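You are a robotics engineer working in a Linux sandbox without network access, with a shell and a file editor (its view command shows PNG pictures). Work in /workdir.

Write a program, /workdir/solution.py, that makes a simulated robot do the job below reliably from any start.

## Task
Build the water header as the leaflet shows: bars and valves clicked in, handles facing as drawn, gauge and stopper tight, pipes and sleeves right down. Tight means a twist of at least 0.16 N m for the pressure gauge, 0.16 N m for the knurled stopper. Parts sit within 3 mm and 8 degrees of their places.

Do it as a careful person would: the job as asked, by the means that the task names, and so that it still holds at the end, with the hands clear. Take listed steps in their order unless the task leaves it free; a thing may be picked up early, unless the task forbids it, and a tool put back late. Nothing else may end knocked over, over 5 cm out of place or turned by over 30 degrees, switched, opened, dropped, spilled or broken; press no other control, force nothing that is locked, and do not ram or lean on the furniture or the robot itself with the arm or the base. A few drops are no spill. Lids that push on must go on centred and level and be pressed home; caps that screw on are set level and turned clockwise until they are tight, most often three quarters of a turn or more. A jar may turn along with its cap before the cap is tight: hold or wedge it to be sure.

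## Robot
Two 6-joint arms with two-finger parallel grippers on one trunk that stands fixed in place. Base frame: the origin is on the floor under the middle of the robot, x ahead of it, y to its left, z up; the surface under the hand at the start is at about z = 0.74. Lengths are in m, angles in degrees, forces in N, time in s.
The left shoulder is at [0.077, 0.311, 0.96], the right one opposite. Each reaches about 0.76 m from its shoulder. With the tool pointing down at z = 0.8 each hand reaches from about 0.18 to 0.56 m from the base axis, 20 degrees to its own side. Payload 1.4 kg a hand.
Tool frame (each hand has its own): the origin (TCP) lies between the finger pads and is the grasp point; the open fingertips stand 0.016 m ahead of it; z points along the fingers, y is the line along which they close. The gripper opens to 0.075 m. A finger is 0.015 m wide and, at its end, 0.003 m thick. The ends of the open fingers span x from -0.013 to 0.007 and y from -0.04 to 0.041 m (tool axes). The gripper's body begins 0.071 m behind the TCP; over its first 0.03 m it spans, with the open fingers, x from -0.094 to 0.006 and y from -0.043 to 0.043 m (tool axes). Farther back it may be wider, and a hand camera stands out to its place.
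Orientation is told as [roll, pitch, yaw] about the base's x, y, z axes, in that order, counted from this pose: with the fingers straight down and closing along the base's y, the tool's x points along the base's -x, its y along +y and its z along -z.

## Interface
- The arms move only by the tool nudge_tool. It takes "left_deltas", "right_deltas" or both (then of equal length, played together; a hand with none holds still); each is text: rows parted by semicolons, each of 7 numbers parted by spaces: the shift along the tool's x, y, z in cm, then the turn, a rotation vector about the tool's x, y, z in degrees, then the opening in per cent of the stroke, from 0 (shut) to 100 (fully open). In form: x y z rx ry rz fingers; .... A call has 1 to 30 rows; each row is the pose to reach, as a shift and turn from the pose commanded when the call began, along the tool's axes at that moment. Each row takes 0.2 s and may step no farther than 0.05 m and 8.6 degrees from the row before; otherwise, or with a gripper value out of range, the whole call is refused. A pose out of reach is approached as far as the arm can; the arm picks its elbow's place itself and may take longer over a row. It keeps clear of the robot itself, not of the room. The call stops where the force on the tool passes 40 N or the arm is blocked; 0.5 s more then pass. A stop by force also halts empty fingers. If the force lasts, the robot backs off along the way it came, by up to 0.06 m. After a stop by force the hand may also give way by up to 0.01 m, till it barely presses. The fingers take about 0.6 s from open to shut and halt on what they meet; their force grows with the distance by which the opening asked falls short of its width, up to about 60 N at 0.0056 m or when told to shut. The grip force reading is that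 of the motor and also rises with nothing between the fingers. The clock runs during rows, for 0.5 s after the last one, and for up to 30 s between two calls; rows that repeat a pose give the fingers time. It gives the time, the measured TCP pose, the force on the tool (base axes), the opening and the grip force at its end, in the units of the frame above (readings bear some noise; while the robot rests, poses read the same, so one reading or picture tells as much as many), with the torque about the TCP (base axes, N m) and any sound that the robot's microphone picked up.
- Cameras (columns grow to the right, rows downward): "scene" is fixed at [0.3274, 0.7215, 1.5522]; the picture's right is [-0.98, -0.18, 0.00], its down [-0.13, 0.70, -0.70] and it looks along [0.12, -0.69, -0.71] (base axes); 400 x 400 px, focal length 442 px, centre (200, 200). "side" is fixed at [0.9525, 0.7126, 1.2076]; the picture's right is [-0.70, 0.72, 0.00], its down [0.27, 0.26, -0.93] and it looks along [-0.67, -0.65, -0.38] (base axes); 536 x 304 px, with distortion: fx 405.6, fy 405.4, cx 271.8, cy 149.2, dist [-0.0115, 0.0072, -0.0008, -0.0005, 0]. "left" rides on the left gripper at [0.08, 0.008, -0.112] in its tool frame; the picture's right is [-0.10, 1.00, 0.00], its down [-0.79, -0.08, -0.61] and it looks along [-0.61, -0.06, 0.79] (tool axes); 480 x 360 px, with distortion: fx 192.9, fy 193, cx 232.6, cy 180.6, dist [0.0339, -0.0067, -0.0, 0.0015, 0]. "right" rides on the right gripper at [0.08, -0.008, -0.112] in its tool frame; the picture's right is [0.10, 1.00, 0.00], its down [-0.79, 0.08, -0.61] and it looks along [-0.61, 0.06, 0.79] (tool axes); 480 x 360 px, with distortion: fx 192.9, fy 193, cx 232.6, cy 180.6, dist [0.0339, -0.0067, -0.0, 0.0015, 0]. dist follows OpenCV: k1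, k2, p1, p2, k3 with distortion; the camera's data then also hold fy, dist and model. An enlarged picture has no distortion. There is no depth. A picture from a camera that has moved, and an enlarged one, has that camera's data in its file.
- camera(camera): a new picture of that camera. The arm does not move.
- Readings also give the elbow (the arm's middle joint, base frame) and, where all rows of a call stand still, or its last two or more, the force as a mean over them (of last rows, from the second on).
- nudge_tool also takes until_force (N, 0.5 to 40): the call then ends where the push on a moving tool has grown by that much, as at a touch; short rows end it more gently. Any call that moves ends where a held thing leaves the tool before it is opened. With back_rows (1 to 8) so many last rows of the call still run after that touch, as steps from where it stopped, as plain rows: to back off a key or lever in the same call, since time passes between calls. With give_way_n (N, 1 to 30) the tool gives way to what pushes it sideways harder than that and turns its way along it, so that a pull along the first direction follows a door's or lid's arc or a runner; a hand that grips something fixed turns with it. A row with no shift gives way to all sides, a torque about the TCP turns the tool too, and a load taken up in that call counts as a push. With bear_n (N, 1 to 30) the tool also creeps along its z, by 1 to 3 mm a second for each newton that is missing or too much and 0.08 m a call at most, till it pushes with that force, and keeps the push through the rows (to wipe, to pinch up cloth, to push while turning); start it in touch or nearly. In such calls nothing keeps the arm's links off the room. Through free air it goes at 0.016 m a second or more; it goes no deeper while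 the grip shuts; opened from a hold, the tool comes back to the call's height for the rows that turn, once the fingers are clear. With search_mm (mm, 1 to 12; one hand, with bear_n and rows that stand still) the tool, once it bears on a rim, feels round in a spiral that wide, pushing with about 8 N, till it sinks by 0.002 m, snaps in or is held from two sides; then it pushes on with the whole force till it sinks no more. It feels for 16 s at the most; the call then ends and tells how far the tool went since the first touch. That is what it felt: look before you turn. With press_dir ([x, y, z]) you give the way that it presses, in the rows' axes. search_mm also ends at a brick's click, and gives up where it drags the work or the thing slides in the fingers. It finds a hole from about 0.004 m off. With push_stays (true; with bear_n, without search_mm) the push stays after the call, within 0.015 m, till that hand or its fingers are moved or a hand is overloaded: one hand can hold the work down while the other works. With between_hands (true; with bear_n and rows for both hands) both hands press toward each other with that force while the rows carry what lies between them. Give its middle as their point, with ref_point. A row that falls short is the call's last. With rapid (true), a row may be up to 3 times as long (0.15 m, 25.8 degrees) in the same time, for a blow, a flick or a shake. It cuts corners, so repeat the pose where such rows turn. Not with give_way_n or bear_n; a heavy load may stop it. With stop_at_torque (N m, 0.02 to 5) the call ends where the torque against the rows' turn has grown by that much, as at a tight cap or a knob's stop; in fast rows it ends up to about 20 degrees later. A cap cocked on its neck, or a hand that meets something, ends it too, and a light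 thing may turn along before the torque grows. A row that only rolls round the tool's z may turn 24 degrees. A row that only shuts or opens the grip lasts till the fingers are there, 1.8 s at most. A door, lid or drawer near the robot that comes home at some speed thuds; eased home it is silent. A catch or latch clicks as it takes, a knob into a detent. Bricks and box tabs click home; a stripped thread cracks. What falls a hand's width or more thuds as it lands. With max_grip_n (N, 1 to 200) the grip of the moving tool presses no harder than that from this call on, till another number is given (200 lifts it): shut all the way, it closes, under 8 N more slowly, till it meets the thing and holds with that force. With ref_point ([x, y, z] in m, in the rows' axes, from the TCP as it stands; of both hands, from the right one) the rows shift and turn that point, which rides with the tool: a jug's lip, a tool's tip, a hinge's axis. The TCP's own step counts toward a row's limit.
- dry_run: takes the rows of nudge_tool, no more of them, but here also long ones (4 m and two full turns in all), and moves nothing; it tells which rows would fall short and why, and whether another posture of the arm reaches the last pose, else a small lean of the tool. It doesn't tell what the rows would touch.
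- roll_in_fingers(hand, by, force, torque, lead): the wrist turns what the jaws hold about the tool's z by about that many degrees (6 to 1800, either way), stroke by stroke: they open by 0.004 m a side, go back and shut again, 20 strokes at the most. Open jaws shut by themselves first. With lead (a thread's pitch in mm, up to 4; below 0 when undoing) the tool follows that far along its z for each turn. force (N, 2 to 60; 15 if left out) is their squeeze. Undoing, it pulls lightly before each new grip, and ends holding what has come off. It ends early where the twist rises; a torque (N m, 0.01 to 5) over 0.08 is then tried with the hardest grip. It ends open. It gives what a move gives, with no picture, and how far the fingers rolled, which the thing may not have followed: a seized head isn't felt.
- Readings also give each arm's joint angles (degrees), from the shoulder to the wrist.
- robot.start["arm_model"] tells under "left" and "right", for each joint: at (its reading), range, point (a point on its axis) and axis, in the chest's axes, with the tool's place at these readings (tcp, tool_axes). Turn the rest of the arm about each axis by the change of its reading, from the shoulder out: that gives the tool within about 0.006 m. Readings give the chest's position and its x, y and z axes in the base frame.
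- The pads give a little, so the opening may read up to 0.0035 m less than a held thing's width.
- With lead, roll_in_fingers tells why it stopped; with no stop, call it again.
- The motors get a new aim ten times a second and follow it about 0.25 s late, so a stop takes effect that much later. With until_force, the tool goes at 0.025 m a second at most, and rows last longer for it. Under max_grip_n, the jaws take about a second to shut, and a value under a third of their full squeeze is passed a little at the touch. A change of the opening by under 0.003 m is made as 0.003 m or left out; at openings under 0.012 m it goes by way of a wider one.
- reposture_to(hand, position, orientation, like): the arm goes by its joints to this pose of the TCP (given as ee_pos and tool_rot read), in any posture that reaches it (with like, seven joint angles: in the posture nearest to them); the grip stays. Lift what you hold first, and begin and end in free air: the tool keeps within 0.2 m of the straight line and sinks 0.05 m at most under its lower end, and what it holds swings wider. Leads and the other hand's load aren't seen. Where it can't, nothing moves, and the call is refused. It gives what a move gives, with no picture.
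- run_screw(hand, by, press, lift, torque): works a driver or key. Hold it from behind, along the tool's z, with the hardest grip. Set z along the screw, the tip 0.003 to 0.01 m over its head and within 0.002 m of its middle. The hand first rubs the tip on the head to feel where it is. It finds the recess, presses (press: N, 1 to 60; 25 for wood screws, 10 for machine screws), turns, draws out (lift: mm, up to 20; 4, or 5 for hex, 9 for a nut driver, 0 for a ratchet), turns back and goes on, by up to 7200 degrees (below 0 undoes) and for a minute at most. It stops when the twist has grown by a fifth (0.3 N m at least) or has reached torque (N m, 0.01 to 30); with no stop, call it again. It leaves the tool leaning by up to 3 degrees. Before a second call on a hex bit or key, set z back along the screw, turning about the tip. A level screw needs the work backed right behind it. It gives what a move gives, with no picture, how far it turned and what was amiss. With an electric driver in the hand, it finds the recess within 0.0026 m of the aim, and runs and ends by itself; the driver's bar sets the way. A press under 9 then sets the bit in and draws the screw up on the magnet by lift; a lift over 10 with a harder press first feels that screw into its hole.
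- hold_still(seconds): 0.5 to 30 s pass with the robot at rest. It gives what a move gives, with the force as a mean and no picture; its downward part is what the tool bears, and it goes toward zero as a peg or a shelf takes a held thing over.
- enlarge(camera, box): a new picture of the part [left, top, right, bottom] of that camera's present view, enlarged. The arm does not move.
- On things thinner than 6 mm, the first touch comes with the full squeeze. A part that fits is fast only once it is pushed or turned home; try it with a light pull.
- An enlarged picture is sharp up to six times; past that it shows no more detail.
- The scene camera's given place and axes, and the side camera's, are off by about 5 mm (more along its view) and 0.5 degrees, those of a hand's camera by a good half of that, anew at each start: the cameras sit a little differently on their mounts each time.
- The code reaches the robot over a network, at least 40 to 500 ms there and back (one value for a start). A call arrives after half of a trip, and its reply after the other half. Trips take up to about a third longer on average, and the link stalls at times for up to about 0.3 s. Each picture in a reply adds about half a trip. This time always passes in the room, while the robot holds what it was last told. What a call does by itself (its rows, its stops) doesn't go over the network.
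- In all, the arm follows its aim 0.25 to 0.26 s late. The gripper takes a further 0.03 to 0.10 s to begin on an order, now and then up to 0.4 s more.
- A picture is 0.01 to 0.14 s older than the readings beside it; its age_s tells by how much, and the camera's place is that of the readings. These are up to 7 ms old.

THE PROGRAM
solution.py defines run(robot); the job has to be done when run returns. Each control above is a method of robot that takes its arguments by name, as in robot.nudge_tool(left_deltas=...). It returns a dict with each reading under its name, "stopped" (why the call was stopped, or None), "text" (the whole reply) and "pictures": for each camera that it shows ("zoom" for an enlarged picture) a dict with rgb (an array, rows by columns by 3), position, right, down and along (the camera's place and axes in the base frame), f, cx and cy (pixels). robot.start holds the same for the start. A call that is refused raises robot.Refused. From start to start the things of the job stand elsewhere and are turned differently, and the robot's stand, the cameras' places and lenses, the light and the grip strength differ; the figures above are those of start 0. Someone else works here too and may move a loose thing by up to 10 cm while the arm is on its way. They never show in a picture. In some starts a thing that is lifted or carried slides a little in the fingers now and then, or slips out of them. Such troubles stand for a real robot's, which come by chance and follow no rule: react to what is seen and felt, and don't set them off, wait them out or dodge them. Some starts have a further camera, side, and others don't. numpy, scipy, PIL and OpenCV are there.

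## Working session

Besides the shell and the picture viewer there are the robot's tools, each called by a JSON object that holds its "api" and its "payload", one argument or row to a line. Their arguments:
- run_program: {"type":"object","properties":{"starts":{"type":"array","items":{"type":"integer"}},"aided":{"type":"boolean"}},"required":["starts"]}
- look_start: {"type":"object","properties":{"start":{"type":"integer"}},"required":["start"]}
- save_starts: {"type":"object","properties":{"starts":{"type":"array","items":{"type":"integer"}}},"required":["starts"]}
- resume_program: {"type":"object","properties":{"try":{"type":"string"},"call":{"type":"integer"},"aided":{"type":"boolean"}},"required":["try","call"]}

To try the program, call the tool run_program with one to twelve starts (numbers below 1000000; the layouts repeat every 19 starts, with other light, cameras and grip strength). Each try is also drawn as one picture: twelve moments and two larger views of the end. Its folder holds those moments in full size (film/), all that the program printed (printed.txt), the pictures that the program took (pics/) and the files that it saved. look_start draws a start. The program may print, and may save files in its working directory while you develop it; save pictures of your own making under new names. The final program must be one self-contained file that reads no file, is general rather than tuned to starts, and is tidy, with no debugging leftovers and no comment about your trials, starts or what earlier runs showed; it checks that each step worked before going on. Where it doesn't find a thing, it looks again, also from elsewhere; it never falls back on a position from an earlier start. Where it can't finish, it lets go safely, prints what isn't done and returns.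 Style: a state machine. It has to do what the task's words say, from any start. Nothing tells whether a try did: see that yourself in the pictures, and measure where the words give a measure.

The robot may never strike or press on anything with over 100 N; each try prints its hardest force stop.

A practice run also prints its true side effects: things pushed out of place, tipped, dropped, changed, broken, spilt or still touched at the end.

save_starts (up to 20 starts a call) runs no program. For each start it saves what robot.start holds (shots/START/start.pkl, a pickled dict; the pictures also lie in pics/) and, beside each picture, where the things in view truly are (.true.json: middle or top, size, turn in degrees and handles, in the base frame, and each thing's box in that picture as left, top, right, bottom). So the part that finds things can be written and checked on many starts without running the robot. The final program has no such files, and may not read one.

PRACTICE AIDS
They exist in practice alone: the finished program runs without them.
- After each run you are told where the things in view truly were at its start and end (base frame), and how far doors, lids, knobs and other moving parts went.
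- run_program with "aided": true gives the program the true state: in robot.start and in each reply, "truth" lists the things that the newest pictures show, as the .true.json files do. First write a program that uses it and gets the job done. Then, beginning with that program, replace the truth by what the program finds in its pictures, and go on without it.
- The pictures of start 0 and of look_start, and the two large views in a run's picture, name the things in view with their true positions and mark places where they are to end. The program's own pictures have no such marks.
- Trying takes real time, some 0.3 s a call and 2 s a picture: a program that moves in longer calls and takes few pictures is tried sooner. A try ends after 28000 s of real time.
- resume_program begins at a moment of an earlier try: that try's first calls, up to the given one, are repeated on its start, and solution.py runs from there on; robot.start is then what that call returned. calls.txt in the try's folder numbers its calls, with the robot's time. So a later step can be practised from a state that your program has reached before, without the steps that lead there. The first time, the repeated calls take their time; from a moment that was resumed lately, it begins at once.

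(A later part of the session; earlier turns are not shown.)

```bash
cd /workdir; cat src/20_arm.py src/25_colours.py
```

```text
# ---------------------------------------------------------------- arms

SHOULDER = {"left": np.array([0.06, 0.3, 0.96]), "right": np.array([0.06, -0.3, 0.96])}
LENGTHS, OUTSET, BEND = np.array([0.264, 0.25224, 0.074]), 0.02, np.arctan2(0.06, 0.245)
WRIST_TO_TCP = np.array([0.044, 0, 0.1663])
LOWEST, HIGHEST = np.array([[-148, -88, 22, -88, -88, -118], [148, 118, 175, 88, 88, 118]]) * DEG
DRAG = np.array([0.42, 1.4, 0.8, 0.9, 0.78, 0.72]) * DEG
STICKING = np.array([0.45, 2.5, 1.6, 1.35, 1.0, 1.0]) * DEG
TAP_GAIN = np.array([1.0, 1.0, 0.8, 1.4, 2.3, 2.3])
TAP_SCATTER = np.array([0.12, 0.2, 0.4, 0.14, 0.09, 0.12]) * DEG
STIFFNESS = np.array([80.0, 80, 80, 10, 10, 10])
DOWN = np.diag([-1.0, 1, -1])
STROKE = 0.075
CAMERA = {"left": pose([0.08, 0.0078, -0.1115], turn([-0.49637, -0.54774, 1.60173])),
          "right": pose([0.08, -0.0078, -0.1106], turn([-0.53366, -0.48375, 1.41556]))}


def link_slopes(q):
    return np.cumsum(q[..., 1:4], -1) - [0, BEND, 0]


def link_frames(hand, q):
    """Frames of the upper arm, the forearm, the wrist and the tool for joint angles q."""
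    swing, slopes = turn(q[..., :1] * Z), link_slopes(q)
    upper, fore, wrist = (swing @ turn(slopes[..., i, None] * Y) for i in range(3))
    shoulder = SHOULDER[hand] + OUTSET * swing[..., 0]
    elbow = shoulder + LENGTHS[0] * upper[..., 2]
    centre = elbow + LENGTHS[1] * fore[..., 2] + LENGTHS[2] * wrist[..., 2]
    tool = wrist @ turn(q[..., 4:5] * X) @ turn(q[..., 5:] * Z)
    return pose(shoulder, upper), pose(elbow, fore), pose(centre, wrist), pose(centre + tool @ WRIST_TO_TCP, tool)


def tool_frame(hand, q):
    return link_frames(hand, q)[3]


def joint_angles(hand, frames):
    """Joint angles for tool frames; a frame out of reach gets a straight elbow, which is past its limit."""
    axes = frames[..., :3, :3]
    centre = frames[..., :3, 3] - axes @ WRIST_TO_TCP - SHOULDER[hand]
    swing = np.arctan2(centre[..., 1], centre[..., 0])
    axes = turn(-swing[..., None] * Z) @ axes
    pitch = np.arctan2(axes[..., 0, 2], axes[..., 2, 2]) % (2 * np.pi)
    out = norm(centre[..., :2]) - OUTSET - LENGTHS[2] * np.sin(pitch)
    up = centre[..., 2] - LENGTHS[2] * np.cos(pitch)
    upper, fore = LENGTHS[:2]
    elbow = np.arccos(np.clip((out ** 2 + up ** 2 - upper ** 2 - fore ** 2) / (2 * upper * fore), -1, 1))
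    lift = np.arctan2(out, up) - np.arctan2(fore * np.sin(elbow), upper + fore * np.cos(elbow))
    return np.stack([swing, lift, elbow + BEND, pitch - lift - elbow - BEND,
                     np.arcsin(np.clip(-axes[..., 1, 2], -1, 1)), np.arctan2(axes[..., 1, 0], axes[..., 1, 1])], -1)


def slack(q):
    """How far the joints are from their nearest limit."""
    return np.minimum(q - LOWEST, HIGHEST - q).min(-1)


def leaning(place, azimuth, tilt):
    """A tool frame whose fingers lean from straight down by tilt, towards an azimuth."""
    return pose(place, turn(np.multiply.outer(azimuth, Z)) @ turn(np.multiply.outer(-tilt, Y)) @ DOWN)


class Calibration:
    """A Kalman filter for how the true hand differs from the motors' readings.

    Its state: a twist of the arm's base; the joints' offsets, slopes and play; the links' sag;
    a twist at the tool, and a second one there that fades as the arm moves on.
    """

    SPREAD = np.r_[np.array([11, 11, 2]) * MM, [0.3 * DEG] * 3, [2 * DEG] * 6, [0.5 * DEG] * 9, [0.03 * DEG] * 6,
                   [1.5 * MM] * 3, [0.3 * DEG] * 3, [1.4 * MM] * 3, [0.3 * DEG] * 3]
    MIDDLE = np.array([0, 30, 80, 30, 0, 0]) * DEG

    def __init__(self, hand):
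        self.hand, self.state, self.cov = hand, 0 * self.SPREAD, np.diag(self.SPREAD ** 2)
        self.state[21], self.flank = 0.07 * DEG, np.zeros(6)
        tips = self.slope(self.MIDDLE + [0, 0, 0, 40 * DEG, 0, 0], np.zeros(3))[:3]
        self.cov -= self.cov @ tips.T @ np.linalg.solve(tips @ self.cov @ tips.T + (7 * MM) ** 2 * np.eye(3), tips @ self.cov)

    def errors(self, q, state):
        out = state[..., 6:12] + state[..., 12:18] * (q - self.MIDDLE) - state[..., 21:27] * self.flank
        out[..., 1:4] += state[..., 18:21] * (np.sin(link_slopes(q)) - 0.5)
        return out

    def ends(self, state):
        return twist_about(state[..., :6], SHOULDER[self.hand]), twist_pose(state[..., 27:33] + state[..., 33:])

    def frame(self, q, state=None):
        state = self.state if state is None else state
        base, tool = self.ends(state)
        return base @ tool_frame(self.hand, q + self.errors(q, state)) @ tool

    def joints(self, frames):
        """The readings at which the hand truly is at these frames."""
        base, tool = self.ends(self.state)
        true = joint_angles(self.hand, inverse(base) @ frames @ inverse(tool))
        q = true - self.errors(true - self.state[6:12], self.state)
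        q[..., 2] = np.where(true[..., 2] < BEND + 6 * DEG, 0, q[..., 2])
        return q

    def slope(self, q, point=PALM.middle):
        """How the hand's turn and a point on it change with the state."""
        moved = self.frame(q, self.state + 1e-5 * np.eye(len(self.state)))
        out = difference(moved, self.frame(q)).T / 1e-5
        out[:3] += np.cross(out[3:].T, self.frame(q)[:3, :3] @ point).T
        return out

    def doubt(self, q):
        slope = self.slope(q)
        return slope @ self.cov @ slope.T

    def advance(self, step):
        """Follows a step of the joints."""
        self.flank = np.clip(self.flank + step / (0.08 * DEG), -1, 1)
        keep = np.r_[np.ones(33), [np.exp(-abs(step).max() / (25 * DEG))] * 6]
        self.state = self.state * keep
        self.cov = self.cov * np.outer(keep, keep) + np.diag((1 - keep ** 2) * self.SPREAD ** 2)

    def loosen(self, share):
        self.cov[33:, 33:] += np.diag((share * self.SPREAD[33:]) ** 2)

    def learn(self, q, twist, cov):
        """Takes in a fit that moved the palm by a twist and left this covariance."""
        before = self.doubt(q)
        gain = self.cov @ self.slope(q).T @ np.linalg.inv(before)
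        self.state = self.state + gain @ twist
        self.cov = self.cov - 0.97 * gain @ (before - cov) @ gain.T


def probe_points():
    """Rows of point and radius that stand for the palm, and for the links in their own frames."""
    palm = PALM.solids[0].skin(11 * MM)
    motor = [(-0.044, 0, z, 0.036) for z in (-0.105, -0.135, -0.165)]
    bracket = [(x, 0, -0.122, 0.014) for x in (0, 0.02, 0.04, 0.06)] + [(0.085, 0, -0.123, 0.024)]
    links = [[(0, 0, z, 0.045) for z in np.linspace(0.1, 0.26, 3)], [(0, 0, z, 0.045) for z in np.linspace(0, 0.25, 6)],
             [(-0.04, 0, 0, 0.04), (-0.07, 0, 0, 0.04), (-0.04, 0, -0.05, 0.04)]]
    return [np.array(rows) for rows in links] + [np.vstack([np.c_[palm, [4 * MM] * len(palm)], motor, bracket])]


def finger_points():
    tip, rest = (np.vstack([s.skin(step * MM) for s in solids])
                 for solids, step in ((FINGERS[1].solids[:1], 5), (FINGERS[1].solids[1:], 10)))
    points = np.vstack([tip, rest])
    return np.c_[points, np.clip(-0.05 * points[:, 2], 0, 3 * MM)]


PROBES, FINGER_PROBES = probe_points(), finger_points()


class Arm:
    """One arm: its readings, the pose last commanded, and where its hand truly is."""

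    def __init__(self, hand, reply):
        self.hand, self.model, self.camera, self.tint = hand, Calibration(hand), CAMERA[hand], np.zeros(3)
        self.palm = Body("palm", PALM, pose(), doubt(1, 1, 1, 1))
        self.fingers = [Body("finger", FINGERS[side], pose(), holder=self.palm) for side in (-1, 1)]
        self.limbs = [Body("limb", shape, pose()) for shape in LINKS + [WRIST_MOTOR, CAMERA_BOX]]
        self.held, self.grasp, self.weight, self.q = None, None, 0.0, None
        self.lag, self.sticking, self.way = np.array([-DRAG, DRAG]), np.array([STICKING] * 2), np.zeros(6)
        self.read(reply)
        self.sent, self.astray, self.opening = self.reading, True, self.width

    @property
    def frame(self):
        return self.palm.frame

    @property
    def bodies(self):
        return [self.palm] + self.fingers + self.limbs

    def read(self, reply):
        """Takes the joint angles that agree best with the rounded readings of the joints and of the tool."""
        angles, place, euler, self.width, self.force = (
            np.array(reply[self.hand + "_" + name])
            for name in ("joint angles", "ee_pos", "tool_rot", "gripper_width", "ft_force"))
        side = -1 if self.hand == "left" else 1
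        q = (np.delete(angles, 2) - [0, 0, 0, 0, 90, 0]) * [side, 1, 1, 1, side, side] * DEG
        told = pose(place, Rotation.from_euler("xyz", euler, degrees=True).as_matrix() @ DOWN)
        frame, weights = tool_frame(self.hand, q), np.array([9, 9, 9, 1, 1, 1])
        slope = difference(tool_frame(self.hand, q + 1e-5 * np.eye(6)), frame) / 1e-5 * weights
        self.take(q + np.linalg.solve(slope @ slope.T + np.eye(6), slope @ (difference(told, frame) * weights)))

    def take(self, q):
        if self.q is not None:
            self.model.advance(q - self.q)
        self.reading, self.q = tool_frame(self.hand, q), q
        self.arrange(self.model.frame(q))

    def arrange(self, frame):
        """Puts the hand at a frame, with all that rides on it."""
        self.palm.frame = frame
        gap = self.width + (2 * MM if self.held else 0)
        for side, finger in zip((-1, 1), self.fingers):
            finger.frame = frame @ pose(side * gap / 2 * Y)
        for limb, place in zip(self.limbs, link_frames(self.hand, joint_angles(self.hand, frame))):
            limb.frame = place
        if self.held:
            self.held.put(frame @ inverse(self.grasp))

    def hold(self, part):
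        self.held, part.holder, self.grasp = part, self.palm, inverse(part.frame) @ self.frame

    def let_go(self):
        if self.held:
            self.held.holder = None
        self.held = None

    def probes(self, frames, opening, load=None):
        """Points and radii that stand for the arm at these tool frames, with a load given in tool axes."""
        fingers = [np.c_[(FINGER_PROBES[:, :3] + opening / 2 * Y) * [1, side, 1], FINGER_PROBES[:, 3]] for side in (-1, 1)]
        hand = np.vstack([PROBES[3]] + fingers + ([] if load is None else [np.c_[load, 0 * load[:, 0]]]))
        groups = zip(link_frames(self.hand, joint_angles(self.hand, frames))[:3] + (frames,), PROBES[:3] + [hand])
        points, radii = zip(*((carry(frame, rows[:, :3]), rows[:, 3]) for frame, rows in groups))
        return np.concatenate(points, -2), np.concatenate(radii)

    def load(self):
        return carry(inverse(self.grasp), self.held.shape.skin(8 * MM)) if self.held else None

    def levers(self, q, point):
        """How far a point, given in tool axes, moves for each joint's turn."""
        q = q[..., None, :]
        return (carry(self.model.frame(q + 1e-5 * np.eye(6)), point) - carry(self.model.frame(q), point)) / 1e-5

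    def strain(self, q, force, point):
        """How far the soft joints' aims must lie beyond them for the hand to push with a force at a point."""
        return self.levers(q, point) @ force / STIFFNESS

    def droop(self, q):
        """The strain that bears the load's weight."""
        if not self.held:
            return 0 * q
        return self.strain(q, self.weight * Z, carry(inverse(self.grasp), self.held.shape.centroid))

    def aims(self, path):
        """Joint aims that make the dragging joints follow a path of readings."""
        way, out, last = np.zeros(6), [], self.q
        for q in path:
            moving = abs(q - last) > 0.06 * DEG
            way, last = np.where(moving, np.sign(q - last), way), np.where(moving, q, last)
            out.append(q + self.lag.mean(0) + way * (self.lag[1] - self.lag[0]) / 2)
        self.way = way
        return np.array(out) + self.droop(path)

    def learn_lag(self, aim, start):
        """After a free move: keeps how far each joint that moved has stayed behind its aim."""
        lag = aim - self.q - self.droop(self.q)
        for joint in np.nonzero((self.q - start) * self.way > 0.25 * DEG)[0]:
            way, drag = self.way[joint], DRAG[joint]
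            side = int(way > 0)
            seen = np.clip(lag[joint], (way - 0.8) * drag, (way + 0.8) * drag)
            self.lag[side, joint] += 0.4 * (seen - self.lag[side, joint])

    def rest(self):
        """The aims that leave each joint midway between the two ends of its friction."""
        return self.q + self.lag.mean(0) + self.droop(self.q)

    def miss(self, spot, target, sinking):
        """How far a frame that rides on the tool is off a target, and what each joint does about it.

        With sinking, both hold for the moment when the shoulder alone has lowered it to the target's level.
        """
        q = self.q.copy()
        for _ in range(3 if sinking else 1):
            frame = self.model.frame(q) @ spot
            slope = difference(self.model.frame(q + 1e-5 * np.eye(6)) @ spot, frame) / 1e-5
            error = difference(target, frame)
            q[1] += error[2] / slope[1, 2]
        if sinking:
            slope = slope - np.outer(slope[:, 2] / slope[1, 2], slope[1])
        return error, slope, q[1] - self.q[1]

    def correction(self, error, slope, joints):
        """The steps of those few joints that best undo an error, given how roughly each one steps."""
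        best, least = None, np.inf
        for count in range(1, len(joints) + 1):
            for chosen in map(list, combinations(joints, count)):
                some = slope[chosen]
                step = np.linalg.solve(some @ some.T + 1e-5 * np.eye(count), some @ error)
                cost = norm(error - step @ some) ** 2 + 0.12 * ((TAP_SCATTER[chosen] * norm(some)) ** 2).sum()
                if cost < least:
                    best, least = step @ np.eye(6)[chosen], cost
        return best / max(1, abs(best).max() / (1.3 * DEG))

    def rows(self, poses):
        """The text of rows for commanded poses."""
        steps = inverse(self.sent) @ poses
        numbers = np.c_[100 * steps[:, :3, 3], turn_vector(steps[:, :3, :3]) / DEG,
                        np.full(len(steps), np.clip(100 * self.opening / STROKE, 0, 100))]
        return ";".join(" ".join("%.3f" % n for n in row) for row in numbers)

    def paced(self, poses):
        """The same poses, with more put between wherever a step is too long for a row."""
        out, last = [], self.sent
        for frame in poses:
            step = difference(frame, last)
            count = int(max(norm(step[:3]) / 0.048, norm(step[3:]) / (8.2 * DEG))) + 1
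            out.extend(blend(last, frame, np.arange(1, count + 1) / count))
            last = frame
        return np.array(out)


# ---------------------------------------------------------------- colours

COLOUR_LOW, COLOUR_STEP, COLOUR_CELLS = np.array([-1.0, -1.4, -2.4]), np.array([0.015, 0.025, 0.1]), (140, 100, 36)

# A material's colours lie along a line of (redness, blueness), told against the bench's own colour.
# Then come the line's width, the range of brightness and the softness of that range's ends.
COLOURS = ((BENCH, (-0.11, 0.17), (0.03, -0.03), 0.024, (-0.3, 0.25), 0.2),
           (BENCH, (0.00, 0.00), (0.13, -0.12), 0.035, (-0.9, -0.2), 0.25),
           (WOOD, (-0.15, 0.12), (-0.035, -0.05), 0.022, (0.05, 0.7), 0.2),
           (WOOD, (-0.04, -0.04), (0.07, -0.17), 0.025, (-0.7, -0.1), 0.25),
           (BRASS, (0.04, -0.33), (0.27, -1.15), 0.055, (-1.5, 0.3), 0.3),
           (BRASS, (-0.13, -0.16), (0.04, -0.5), 0.05, (0.0, 0.8), 0.2),
           (COPPER, (0.25, -0.15), (0.54, -0.72), 0.055, (-1.7, 0.3), 0.3),
           (RED, (0.35, 0.08), (0.85, 0.02), 0.11, (-1.7, 0.3), 0.3),
           (BLUE, (-0.33, 0.52), (-0.75, 0.85), 0.085, (-1.7, 0.3), 0.3),
           (DARK, (-0.24, 0.32), (-0.06, 0.12), 0.06, (-2.5, -0.9), 0.25),
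           (PALE, (-0.26, 0.36), (-0.16, 0.24), 0.04, (0.0, 1.2), 0.25),
           (STEEL, (-0.26, 0.36), (-0.16, 0.23), 0.05, (-1.0, 1.2), 0.3))


def likeness_table():
    """For each cell of colour, how well it suits each material, from 0 to 1."""
    cells = np.indices(COLOUR_CELLS).reshape(3, -1).T * COLOUR_STEP + COLOUR_LOW
    table = np.zeros((len(cells), ANY + 1), np.float32)
    for material, start, end, width, (low, high), softness in COLOURS:
        line, offset = np.subtract(end, start), cells[:, :2] - start
        aside = norm(offset - np.clip(offset @ line / (line @ line), 0, 1)[:, None] * line) / width
        beyond = (cells[:, 2] - np.clip(cells[:, 2], low, high)) / softness
        table[:, material] = np.maximum(table[:, material], (1 + (aside ** 2 + beyond ** 2) / 6) ** -3)
    table /= np.maximum(table.max(1, keepdims=True), 0.05)
    table[:, ANY] = 1
    return table


LIKENESS = likeness_table()
```

```bash
cd /workdir; cat src/30_vision.py src/35_finder.py
```

```text
# ---------------------------------------------------------------- pictures

def colour_features(rgb):
    """Redness, blueness and brightness on log scales."""
    logs = np.log(np.maximum(rgb, 0) + np.float32(8))
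    return np.stack([logs[..., 0] - logs[..., 1], logs[..., 2] - logs[..., 1], logs.mean(-1)], -1)


class View:
    """A picture without distortion, and the pose of the camera on its mount."""

    def __init__(self, picture, mount=None):
        self.f, self.centre = picture["f"], np.array([picture["cx"], picture["cy"]]) - 0.5
        self.rgb = np.asarray(picture["rgb"], np.float32)
        self.size = np.array(self.rgb.shape[1::-1])
        if "dist" in picture:
            lens, ideal = (np.array([[self.f, 0, self.centre[0]], [0, fy, self.centre[1]], [0, 0, 1]])
                           for fy in (picture["fy"], self.f))
            maps = cv2.initUndistortRectifyMap(lens, np.array(picture["dist"], float), None, ideal,
                                               tuple(self.size), cv2.CV_32FC1)
            self.rgb = cv2.remap(self.rgb, *maps, cv2.INTER_CUBIC, borderMode=cv2.BORDER_REPLICATE)
        self.frame = pose(picture["position"], nearest_turn(np.c_[picture["right"], picture["down"], picture["along"]]))
        self.mount, self.tint, self.blurred = mount, np.zeros(3), {}

    @property
    def eye(self):
        return self.frame[:3, 3]

    def project(self, points):
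        local = (points - self.eye) @ self.frame[:3, :3]
        depth = np.maximum(local[..., 2], 1e-4)
        return local[..., :2] * (self.f / depth)[..., None] + self.centre, depth

    def rays(self, pixels):
        flat = (pixels - self.centre) / self.f
        return unit(np.concatenate([flat, np.ones_like(flat[..., :1])], -1)) @ self.frame[:3, :3].T

    def holds(self, pixels, margin=3):
        return ((pixels > margin) & (pixels < self.size - 1 - margin)).all(-1)

    def box_round(self, points):
        """A box of the picture's proportions that holds some points, or None if they aren't in view."""
        pixels = self.project(np.asarray(points))[0]
        if not self.holds(pixels.mean(0), 10):
            return None
        low, high = pixels.min(0) - 8, pixels.max(0) + 8
        half = self.size / 2 * np.clip(((high - low) / self.size).max(), 1 / 5, 0.7)
        middle = np.clip((low + high) / 2, half + 1, self.size - half - 1)
        return [int(n) for n in np.r_[middle - half, middle + half]]

    def sample(self, pixels, blur):
        blur = round(2 * blur) / 2 + 0.2
        if blur not in self.blurred:
            self.blurred[blur] = cv2.GaussianBlur(self.rgb, (0, 0), blur)
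        return cv2.remap(self.blurred[blur], pixels.astype(np.float32), None, cv2.INTER_LINEAR,
                         borderMode=cv2.BORDER_REPLICATE)

    def adapt(self, tint):
        """Takes the bench's hue as known, and its brightness from the wood in this picture."""
        colours = colour_features(self.rgb[::6, ::6]).reshape(-1, 3)
        wooden = norm(colours[:, :2] - tint[:2]) < 0.07
        self.tint = np.r_[tint[:2], np.median(np.r_[colours[wooden, 2] - 0.05, [tint[2]] * 150])]

    def likeness(self, rgb):
        """For each colour, its row in the table LIKENESS."""
        cells = (colour_features(rgb) - self.tint - COLOUR_LOW) / COLOUR_STEP + 0.5
        return np.ravel_multi_index(tuple(np.moveaxis(cells.astype(int), -1, 0)), COLOUR_CELLS, mode="clip")


def nearest_turn(matrix):
    u, _, v = np.linalg.svd(matrix)
    return u @ v


class Outline:
    """The edges that a scene should show in a view, and the evidence across each of them."""

    STEPS = 14

    def __init__(self, view, scene, wanted):
        self.view, self.scene = view, scene
        rows = [np.zeros((0, 8))]
        pixels, depth = view.project(scene.centre)
        shown = view.holds(pixels, -(2 * view.f * scene.reach / depth)[:, None])
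        for i in np.nonzero(shown & (scene.crisp > 0) & wanted[scene.owner])[0]:
            rows.append(self.candidates(i))
        rows = np.vstack(rows)
        pixels, depth = view.project(rows[:, :3])
        along = (view.project(rows[:, :3] + 1e-4 * rows[:, 3:6])[0] - pixels) * (depth / view.f / 1e-4)[:, None]
        keep = view.holds(pixels, 4) & (depth > 0.04) & (norm(along) > 0.3)
        rows, pixels, depth, along = rows[keep], pixels[keep], depth[keep], along[keep]
        solid, scale = rows[:, 6].astype(int), view.f / depth
        across = unit(along) @ [[0, 1], [-1, 0]]
        side = np.maximum(1.0, 0.6 * MM * scale)
        one, two = (scene.cast(view.eye, view.rays(pixels + s * side[:, None] * across)) for s in (-1, 1))
        front = norm(rows[:, :3] - view.eye) - 2 * MM - 3 * side / scale
        keep = (one[1] == solid) | (two[1] == solid)
        for hit in (one, two):
            keep &= (hit[1] == solid) | (hit[0] > front)
        step = abs(one[0] - two[0]) > 4 * MM + 6 * side / scale
        keep &= (one[2] != two[2]) | step | ((one[3] * two[3]).sum(1) < 0.7)
        self.points, self.pixels, self.across = rows[keep, :3], pixels[keep], across[keep]
        self.solid, self.scale, self.owner = solid[keep], scale[keep], scene.owner[solid[keep]]
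        self.materials = np.c_[one[2], two[2]][keep]
        self.own = np.c_[one[1] == solid, two[1] == solid][keep]
        self.plain = self.materials[:, 0] == self.materials[:, 1]
        self.length = (rows[:, 7] * np.minimum(norm(along), 1))[keep] * scene.crisp[self.solid]
        self.length *= np.where(self.plain, 0.35, 1)
        slope = ((self.pixels - view.centre) * self.across).sum(1) / view.f
        self.pull = (np.c_[self.across, -slope] * self.scale[:, None]) @ view.frame[:3, :3].T

    def candidates(self, i):
        """Rows of point, direction, solid and length for the edges of a solid that face the camera."""
        solid, frame = self.scene.solids[i], self.scene.frame[i]
        eye = (self.view.eye - frame[:3, 3]) @ frame[:3, :3]
        stride = int(np.clip(max(3.5 * norm(eye) / self.view.f, solid.reach / 25) / MM, 2, 9))
        edges = solid.edges[stride // 2::stride]
        sight = eye - edges[:, :3]
        edges = edges[((sight * edges[:, 6:9]).sum(1) > 0) | ((sight * edges[:, 9:]).sum(1) > 0), :6]
        if 0 < solid.radius < norm(eye[:2]):
            count = int(2 * solid.half[2] / (stride * MM))
            levels = np.outer((np.arange(count) - (count - 1) / 2) * stride * MM, Z)
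            for sign in (-1, 1):
                angle = np.arctan2(eye[1], eye[0]) + sign * np.arccos(solid.radius / norm(eye[:2]))
                line = levels + solid.radius * np.array([np.cos(angle), np.sin(angle), 0])
                edges = np.vstack([edges, np.c_[line, np.tile(Z, (count, 1))]])
        return np.c_[carry(frame, edges[:, :3]), edges[:, 3:] @ frame[:3, :3].T,
                     np.tile([i, stride * MM], (len(edges), 1))]

    def measure(self, reach):
        """Looks for edges up to reach (pixels, for each point) to both sides."""
        view, n = self.view, self.STEPS
        self.step = np.clip(reach / (n - 4), np.maximum(0.6, 0.2 * MM * self.scale), None)
        self.evidence = self.offsets = np.zeros((len(self.points), 2 * n - 5))
        if not len(self.points):
            return
        line = self.pixels[:, None] + (np.arange(-n, n + 1) * self.step[:, None])[..., None] * self.across[:, None]
        aside = (self.across @ [[0, 1], [-1, 0]] * np.maximum(1.2, 0.6 * MM * self.scale)[:, None])[:, None]
        lanes = [view.sample(line + s * aside, 0.45 * np.median(self.step) + 0.2) for s in (-1, 0, 1)]
        colours = sum(lanes) / 3
        level = colours[:, 1:-1].mean(-1) + 25
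        slope = norm(colours[:, 2:] - colours[:, :-2])
        drift = norm(lanes[2] - lanes[0])[:, 1:-1] * (self.step[:, None] / norm(aside))
        left, middle, right = slope[:, 1:-3], slope[:, 2:-2], slope[:, 3:-1]
        contrast = (np.maximum(slope - 1.2 * drift, 0) / level)[:, 2:-2]
        peak = (middle >= left) & (middle > right)
        cells = view.likeness(colours)
        before, after = cells[:, :-6], cells[:, 6:]
        first, second = self.materials[:, :1], self.materials[:, 1:]
        floor = np.where(self.own, 0.15, 0.5)
        fits = (np.maximum(LIKENESS[before, first], floor[:, :1]) * np.maximum(LIKENESS[after, second], floor[:, 1:]))
        spills = np.maximum(LIKENESS[after, first] - LIKENESS[after, second],
                            LIKENESS[before, second] - LIKENESS[before, first])
        self.evidence = peak * contrast ** 2 / (contrast ** 2 + 0.07 ** 2) * fits * (1 - 0.7 * np.clip(spills, 0, 1))
        fine = np.clip((left - right) / (2 * (left - 2 * middle + right) - 1e-6), -0.5, 0.5)
        self.offsets = (np.arange(3 - n, n - 2) + fine) * self.step[:, None]

    def match(self, shift, width):
        """For edges shifted by so many pixels: where their evidence lies, and how much there is."""
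        weights = self.evidence * np.exp(-0.5 * ((self.offsets - shift[:, None]) / width[:, None]) ** 2)
        sharp = weights ** 2
        best = weights.max(1, initial=0)
        return (sharp * self.offsets).sum(1) / (sharp.sum(1) + 1e-12), best * 1.25 / (best + 0.25)

    def profile(self, width):
        """Evidence as a function of the shift in steps, widened for a coarse search."""
        n = self.evidence.shape[1]
        kernel = np.exp(-0.5 * ((np.arange(-2, n + 2)[:, None] - np.arange(n)) / width) ** 2)
        kernel[[0, -1]] = 0
        return (self.evidence[:, None] * kernel).max(2, initial=0) * self.length[:, None]


class Fit:
    """Moves the camera mounts and the bodies, as far as their covariances allow, onto the edges seen."""

    def __init__(self, views, bodies, wanted=None):
        self.views, self.bodies = views, bodies
        self.wanted = np.array([wanted is None or b in wanted for b in bodies])
        nodes = [v.mount for v in views] + [b for b, w in zip(bodies, self.wanted) if w and self.in_sight(b)]
        self.nodes = [n for n in dict.fromkeys(nodes) if n is not None and n.cov is not None]
        self.slots = {n: slice(6 * i, 6 * i + 6) for i, n in enumerate(self.nodes)}
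        self.prior = np.zeros((6 * len(self.nodes),) * 2)
        for node, slot in self.slots.items():
            self.prior[slot, slot] = np.linalg.inv(node.cov)
        self.moved = np.zeros(len(self.prior))
        self.cov = np.linalg.inv(self.prior)

    def in_sight(self, body):
        for view in self.views:
            pixel, depth = view.project(body.middle)
            if view.holds(pixel, -1.5 * view.f * body.shape.size / depth):
                return True
        return False

    def run(self, searches=1, rounds=2):
        for i in range(searches):
            self.observe(self.cov * 0.2 ** i, 2.6)
            self.apply(self.settle(self.search(0.45 ** i), (1.6, 1.2)))
        for i in range(rounds):
            self.observe(self.cov, 0)
            self.apply(self.settle(0 * self.moved, (3, 2, 1.5, 1.5) if i == 0 else (2, 1.5, 1.3)))
        return self

    def commit(self):
        """Keeps what was learnt as the bodies' new covariances."""
        for node, slot in self.slots.items():
            node.cov = self.posterior[slot, slot] + 0.02 * (node.cov - self.posterior[slot, slot])
        return self

    def observe(self, cov, sigmas):
        scene = Scene(self.bodies)
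        self.outlines = [Outline(view, scene, self.wanted) for view in self.views]
        self.slopes = [self.slope(outline) for outline in self.outlines]
        for outline, slope in zip(self.outlines, self.slopes):
            outline.measure(sigmas * np.sqrt(np.maximum((slope @ cov * slope).sum(1), 0)))

    def slope(self, outline):
        """How far each edge point moves across itself for each twist of each node."""
        out = np.zeros((len(outline.points), len(self.moved)))
        for node, slot in self.slots.items():
            rides = np.array([b is node or b.holder is node for b in self.bodies], float)
            sign = (rides - (outline.view.mount is node))[outline.owner]
            rows = np.nonzero(sign)[0]
            pull = outline.pull[rows] * sign[rows, None]
            out[rows, slot] = np.c_[pull, np.cross(outline.points[rows] - node.middle, pull)]
        return out

    def search(self, spread):
        """A random search, node by node, for the twists with the most evidence."""
        slope = np.vstack([s / o.step[:, None] for s, o in zip(self.slopes, self.outlines)]).astype(np.float32)
        profiles = [np.vstack([o.profile(width) for o in self.outlines]) for width in (2.0, 1.0)]
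        twist, last = 0 * self.moved, profiles[0].shape[1] - 1
        for node, slot in self.slots.items():
            rows = np.nonzero(slope[:, slot].any(1))[0]
            stride = 1 + len(rows) // 500
            rows = rows[::stride]
            base = slope[rows] @ twist + last / 2 + 0.5
            root, best = np.linalg.cholesky(node.cov) * spread, np.zeros((1, 6))
            for size, count, profile in ((1.1, 700, 0), (0.4, 300, 0), (0.2, 200, 1), (0.1, 200, 1)):
                tries = np.vstack([best, best[RNG.integers(len(best), size=count)]
                                   + size * RNG.normal(size=(count, 6)) @ root.T])
                cells = np.clip(base + tries.astype(np.float32) @ slope[rows, slot].T, 0, last).astype(int)
                gain = profiles[profile][rows, cells].sum(1) * stride / (4 * MM)
                total = tries + self.moved[slot]
                best = tries[np.argsort(0.3 * (total @ self.prior[slot, slot] * total).sum(1) - gain)[:8]]
            twist[slot] = best[0]
        return twist

    def settle(self, twist, widths):
        for width in widths:
            matrix, vector = self.prior.copy(), -self.prior @ self.moved
            found, length = np.zeros((2, len(self.bodies)))
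            for outline, slope in zip(self.outlines, self.slopes):
                offset, share = outline.match(slope @ twist, width * outline.step + 0.15 * MM * outline.scale)
                noise = (0.4 * outline.step) ** 2 + 0.3 ** 2 + (0.2 * MM * outline.scale) ** 2
                outline.offset, outline.share = offset, share
                outline.weight = share * outline.length / (8 * MM) / noise
                matrix += slope.T * outline.weight @ slope
                vector += slope.T @ (outline.weight * offset)
                found += np.bincount(outline.owner, share * outline.length, len(found))
                length += np.bincount(outline.owner, outline.length, len(found))
            twist = np.linalg.solve(matrix, vector)
        self.posterior = np.linalg.inv(matrix)
        for i in np.nonzero(self.wanted)[0]:
            self.bodies[i].seen, self.bodies[i].support = length[i], found[i] / (length[i] + 1e-9)
        return twist

    def apply(self, twist):
        self.moved += twist
        for node, slot in reversed(self.slots.items()):
            motion = twist_about(twist[slot], node.middle)
            riders = [b for b in self.bodies if b.holder is node] + [v for v in self.views if v.mount is node]
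            for thing in [node] + riders:
                thing.frame = motion @ thing.frame


# ---------------------------------------------------------------- finding things

WORKSPACE = np.array([[0.17, -0.6], [0.9, 0.68]])


class Finder:
    """Searches views for the pose at which a shape covers the most of its own colours and the least of the bench."""

    def __init__(self, views):
        self.views = views
        ground = LIKENESS[:, [BENCH, WOOD]].max(1, keepdims=True)
        table = np.clip(1.15 * LIKENESS - 0.85 * ground - 0.15, -1, 1)
        table[:, WOOD] = LIKENESS[:, WOOD] - LIKENESS[:, BENCH]
        table[:, ANY] = 1 - ground[:, 0]
        table = (100 * table).astype(np.int8)
        self.votes = [cv2.GaussianBlur(table[view.likeness(cv2.GaussianBlur(view.rgb, (0, 0), 0.6))].astype(np.int16),
                                       (0, 0), 0.9).astype(np.int8) for view in views]
        for view, votes in zip(views, self.votes):
            votes[self.mask(view, view.hiders, 5)] = 0
            votes[[0, -1]] = votes[:, [0, -1]] = 0

    @staticmethod
    def mask(view, solids, margin):
        mask = np.zeros(view.size[::-1], np.uint8)
        for points in solids:
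            pixels, depth = view.project(points)
            if (depth > 0.01).sum() > 2:
                hull = cv2.convexHull(np.clip(pixels[depth > 0.01], -5000, 5000).round().astype(np.int32))
                cv2.fillConvexPoly(mask, hull, 1)
        return cv2.dilate(mask, np.ones((2 * margin + 1,) * 2, np.uint8)) > 0

    def explain(self, body):
        """A known body takes the votes of the pixels that it accounts for."""
        plain = body.shape.material == WOOD
        for view, votes in zip(self.views, self.votes):
            margin = int(1.5 + 2 * MM * view.f / norm(body.middle - view.eye))
            solids = body.corners()
            mask = self.mask(view, [s for s, p in zip(solids, plain) if not p], margin)
            votes[mask & (votes[..., ANY] > 25)] = 0
            if plain.any():
                votes[self.mask(view, [solids[0]], 0), WOOD] = -50

    def tally(self, points, materials):
        """The weighted votes for points (..., m, 3), and the weight of all that vote at all."""
        total, weight = np.zeros((2,) + points.shape[:-2])
        flat, middle = points.reshape(-1, 3).astype(np.float32), points.mean(-2)
        for view, votes in zip(self.views, self.votes):
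            pixels, depth = view.project(middle)
            share = np.minimum(view.f / depth / 600, 1.3) ** 2
            if view.holds(pixels, -40 - 0.4 * np.ptp(points[0], axis=0).max() * view.f / depth[:, None]).any():
                local = (flat - view.eye.astype(np.float32)) @ view.frame[:3, :3].astype(np.float32)
                scale = view.f / np.maximum(local[:, 2], 1e-3)
                column, row = (np.clip(local[:, i] * scale + np.float32(view.centre[i] + 0.5), 0, view.size[i] - 1)
                               .astype(np.int32).reshape(points.shape[:-1]) for i in (0, 1))
                cast = votes[row, column, materials]
                total += share * cast.mean(-1) / 100
                weight += share * abs(cast).mean(-1) / 100
        return total, weight

    def score(self, shape, frames):
        points, materials = shape.swatches
        return self.tally(carry(frames, points), materials)

    def seeds(self, shape, region):
        """Points over the bench that most views show in the shape's main colour."""
        material = np.bincount(shape.swatches[1]).argmax()
        points = [np.zeros((0, 3))]
        for view, votes in zip(self.views, self.votes):
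            pixels = np.argwhere(votes[..., material] > 50)[:, ::-1]
            if len(pixels):
                rays = view.rays(pixels[RNG.integers(len(pixels), size=1500)].astype(float))
                heights = BENCH_Z + RNG.uniform(0.002, 0.02 + min(2 * shape.size, 0.06), len(rays))
                points.append(view.eye + rays * ((heights - view.eye[2]) / np.minimum(rays[:, 2], -0.01))[:, None])
        points = np.vstack(points)
        points = points[((points[:, :2] > region[0]) & (points[:, :2] < region[1])).all(1)]
        if not len(points):
            return points
        total, weight = self.tally(points[:, None], material)
        merit = total / (weight + 0.7)
        points = points[np.argsort(-merit)[:max(1, (merit > 0.55 * merit.max()).sum())]]
        return points[np.sort(np.unique((points / (shape.size / 3)).round(), axis=0, return_index=True)[1])][:150]

    def hunt(self, shape, ground, region=WORKSPACE, yaws=np.pi, flat=False):
        """Likely frames of a shape that rests on the ground, the best first; a flat one lies level on the bench."""
        seeds = self.seeds(shape, region)
        if not len(seeds):
            return []
        count = 3500
        rolls = RNG.integers(4, size=count) * np.pi / 2 + RNG.normal(size=count) * 0.1
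        if shape.high[1] > 0.05:
            tips = turn(np.outer(rolls, Y))
        else:
            lying = RNG.integers(2, size=count)
            tips = turn(np.outer(lying * np.pi / 2, Y)) @ turn(np.outer(RNG.uniform(-np.pi, np.pi, count), Z))
        axes = turn(np.outer(RNG.uniform(-yaws, yaws, count), Z)) @ (np.eye(3) if flat else tips)
        own = shape.swatches[0][shape.swatches[1] == np.bincount(shape.swatches[1]).argmax()]
        own = (own[RNG.integers(len(own), size=count)] + shape.centroid) / 2 if not flat else own[RNG.integers(len(own), size=count)]
        frames = pose(seeds[RNG.integers(len(seeds), size=count)] - (axes @ own[..., None])[..., 0], axes)
        frames[:, 2, 3] -= frames[:, 2, 3] - BENCH_Z if flat else ground.gap(shape, frames)

        def merit(tries):
            gap = ground.gap(shape, tries)
            sunk = BENCH_Z - carry(tries, shape.hull)[..., 2].min(-1)
            total = self.score(shape, tries)[0]
            return total - abs(total) * (not flat) * (np.maximum(gap - MM, 0) + np.maximum(sunk - MM, 0)) / (25 * MM)

        free = np.array([1, 1, 0, 0, 0, 1] if flat else [1] * 6)
        spread = np.r_[[0.004 + 0.12 * shape.size] * 2, 0.005, 0.15, 0.15, 0.2] * free
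        merits = merit(frames)
        for keep, brood, size in ((40, 25, 1), (24, 25, 0.8), (14, 30, 0.6), (8, 40, 0.4), (6, 40, 0.25), (5, 40, 0.15)):
            frames = self.distinct(shape, frames[np.argsort(-merits)], keep)
            twists = RNG.normal(size=(len(frames), brood, 6)) * spread * size * RNG.uniform(0.3, 1.3, (brood, 1))
            twists[..., 3:5] *= min(1, 0.05 / shape.size)
            twists[:, 0] = 0
            tries = twist_about(twists, carry(frames, shape.middle)[:, None]) @ frames[:, None]
            merits = merit(tries.reshape(-1, 4, 4)).reshape(len(frames), brood)
            frames, merits = tries[np.arange(len(frames)), merits.argmax(1)], merits.max(1)
        return list(self.distinct(shape, frames[np.argsort(-merits)], 5))

    @staticmethod
    def distinct(shape, frames, count):
        """The first frames that differ clearly from those before them."""
        marks = carry(frames, shape.middle)
        axes = frames[:, :3, 2:3] if shape.round else frames[:, :3, :3]
        left, chosen = np.arange(len(frames)), []
        while len(left) and len(chosen) < count:
            chosen.append(left[0])
            agree = (axes[left] * axes[left[0]]).sum(1)
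            alike = (abs(agree) if shape.reversible else agree).min(1) > 0.85
            left = left[(norm(marks[left] - marks[left[0]]) > 0.004 + 0.3 * shape.size) | ~alike]
        return frames[chosen]


class Ground:
    """The heights of the bench and of the flat things on it."""

    CELL = 2 * MM

    def __init__(self, bodies):
        self.map = np.full((600, 900), BENCH_Z, np.float32)
        for body in bodies:
            if body.shape.material[0] == WOOD:
                corners = body.corners()[0]
                cv2.fillConvexPoly(self.map, cv2.convexHull(self.cells(corners)[:, ::-1].copy()), corners[:, 2].max())

    def cells(self, points):
        return np.clip((points[..., :2] + [0, 0.9]) / self.CELL + 0.5, 0, [599, 899]).astype(np.int32)

    def height(self, points):
        cells = self.cells(points)
        return self.map[cells[..., 0], cells[..., 1]]

    def gap(self, shape, frames):
        """How far a shape is above the ground at each frame."""
        points = carry(frames, np.vstack([shape.swatches[0], shape.hull]))
        return (points[..., 2] - self.height(points)).min(-1)
```

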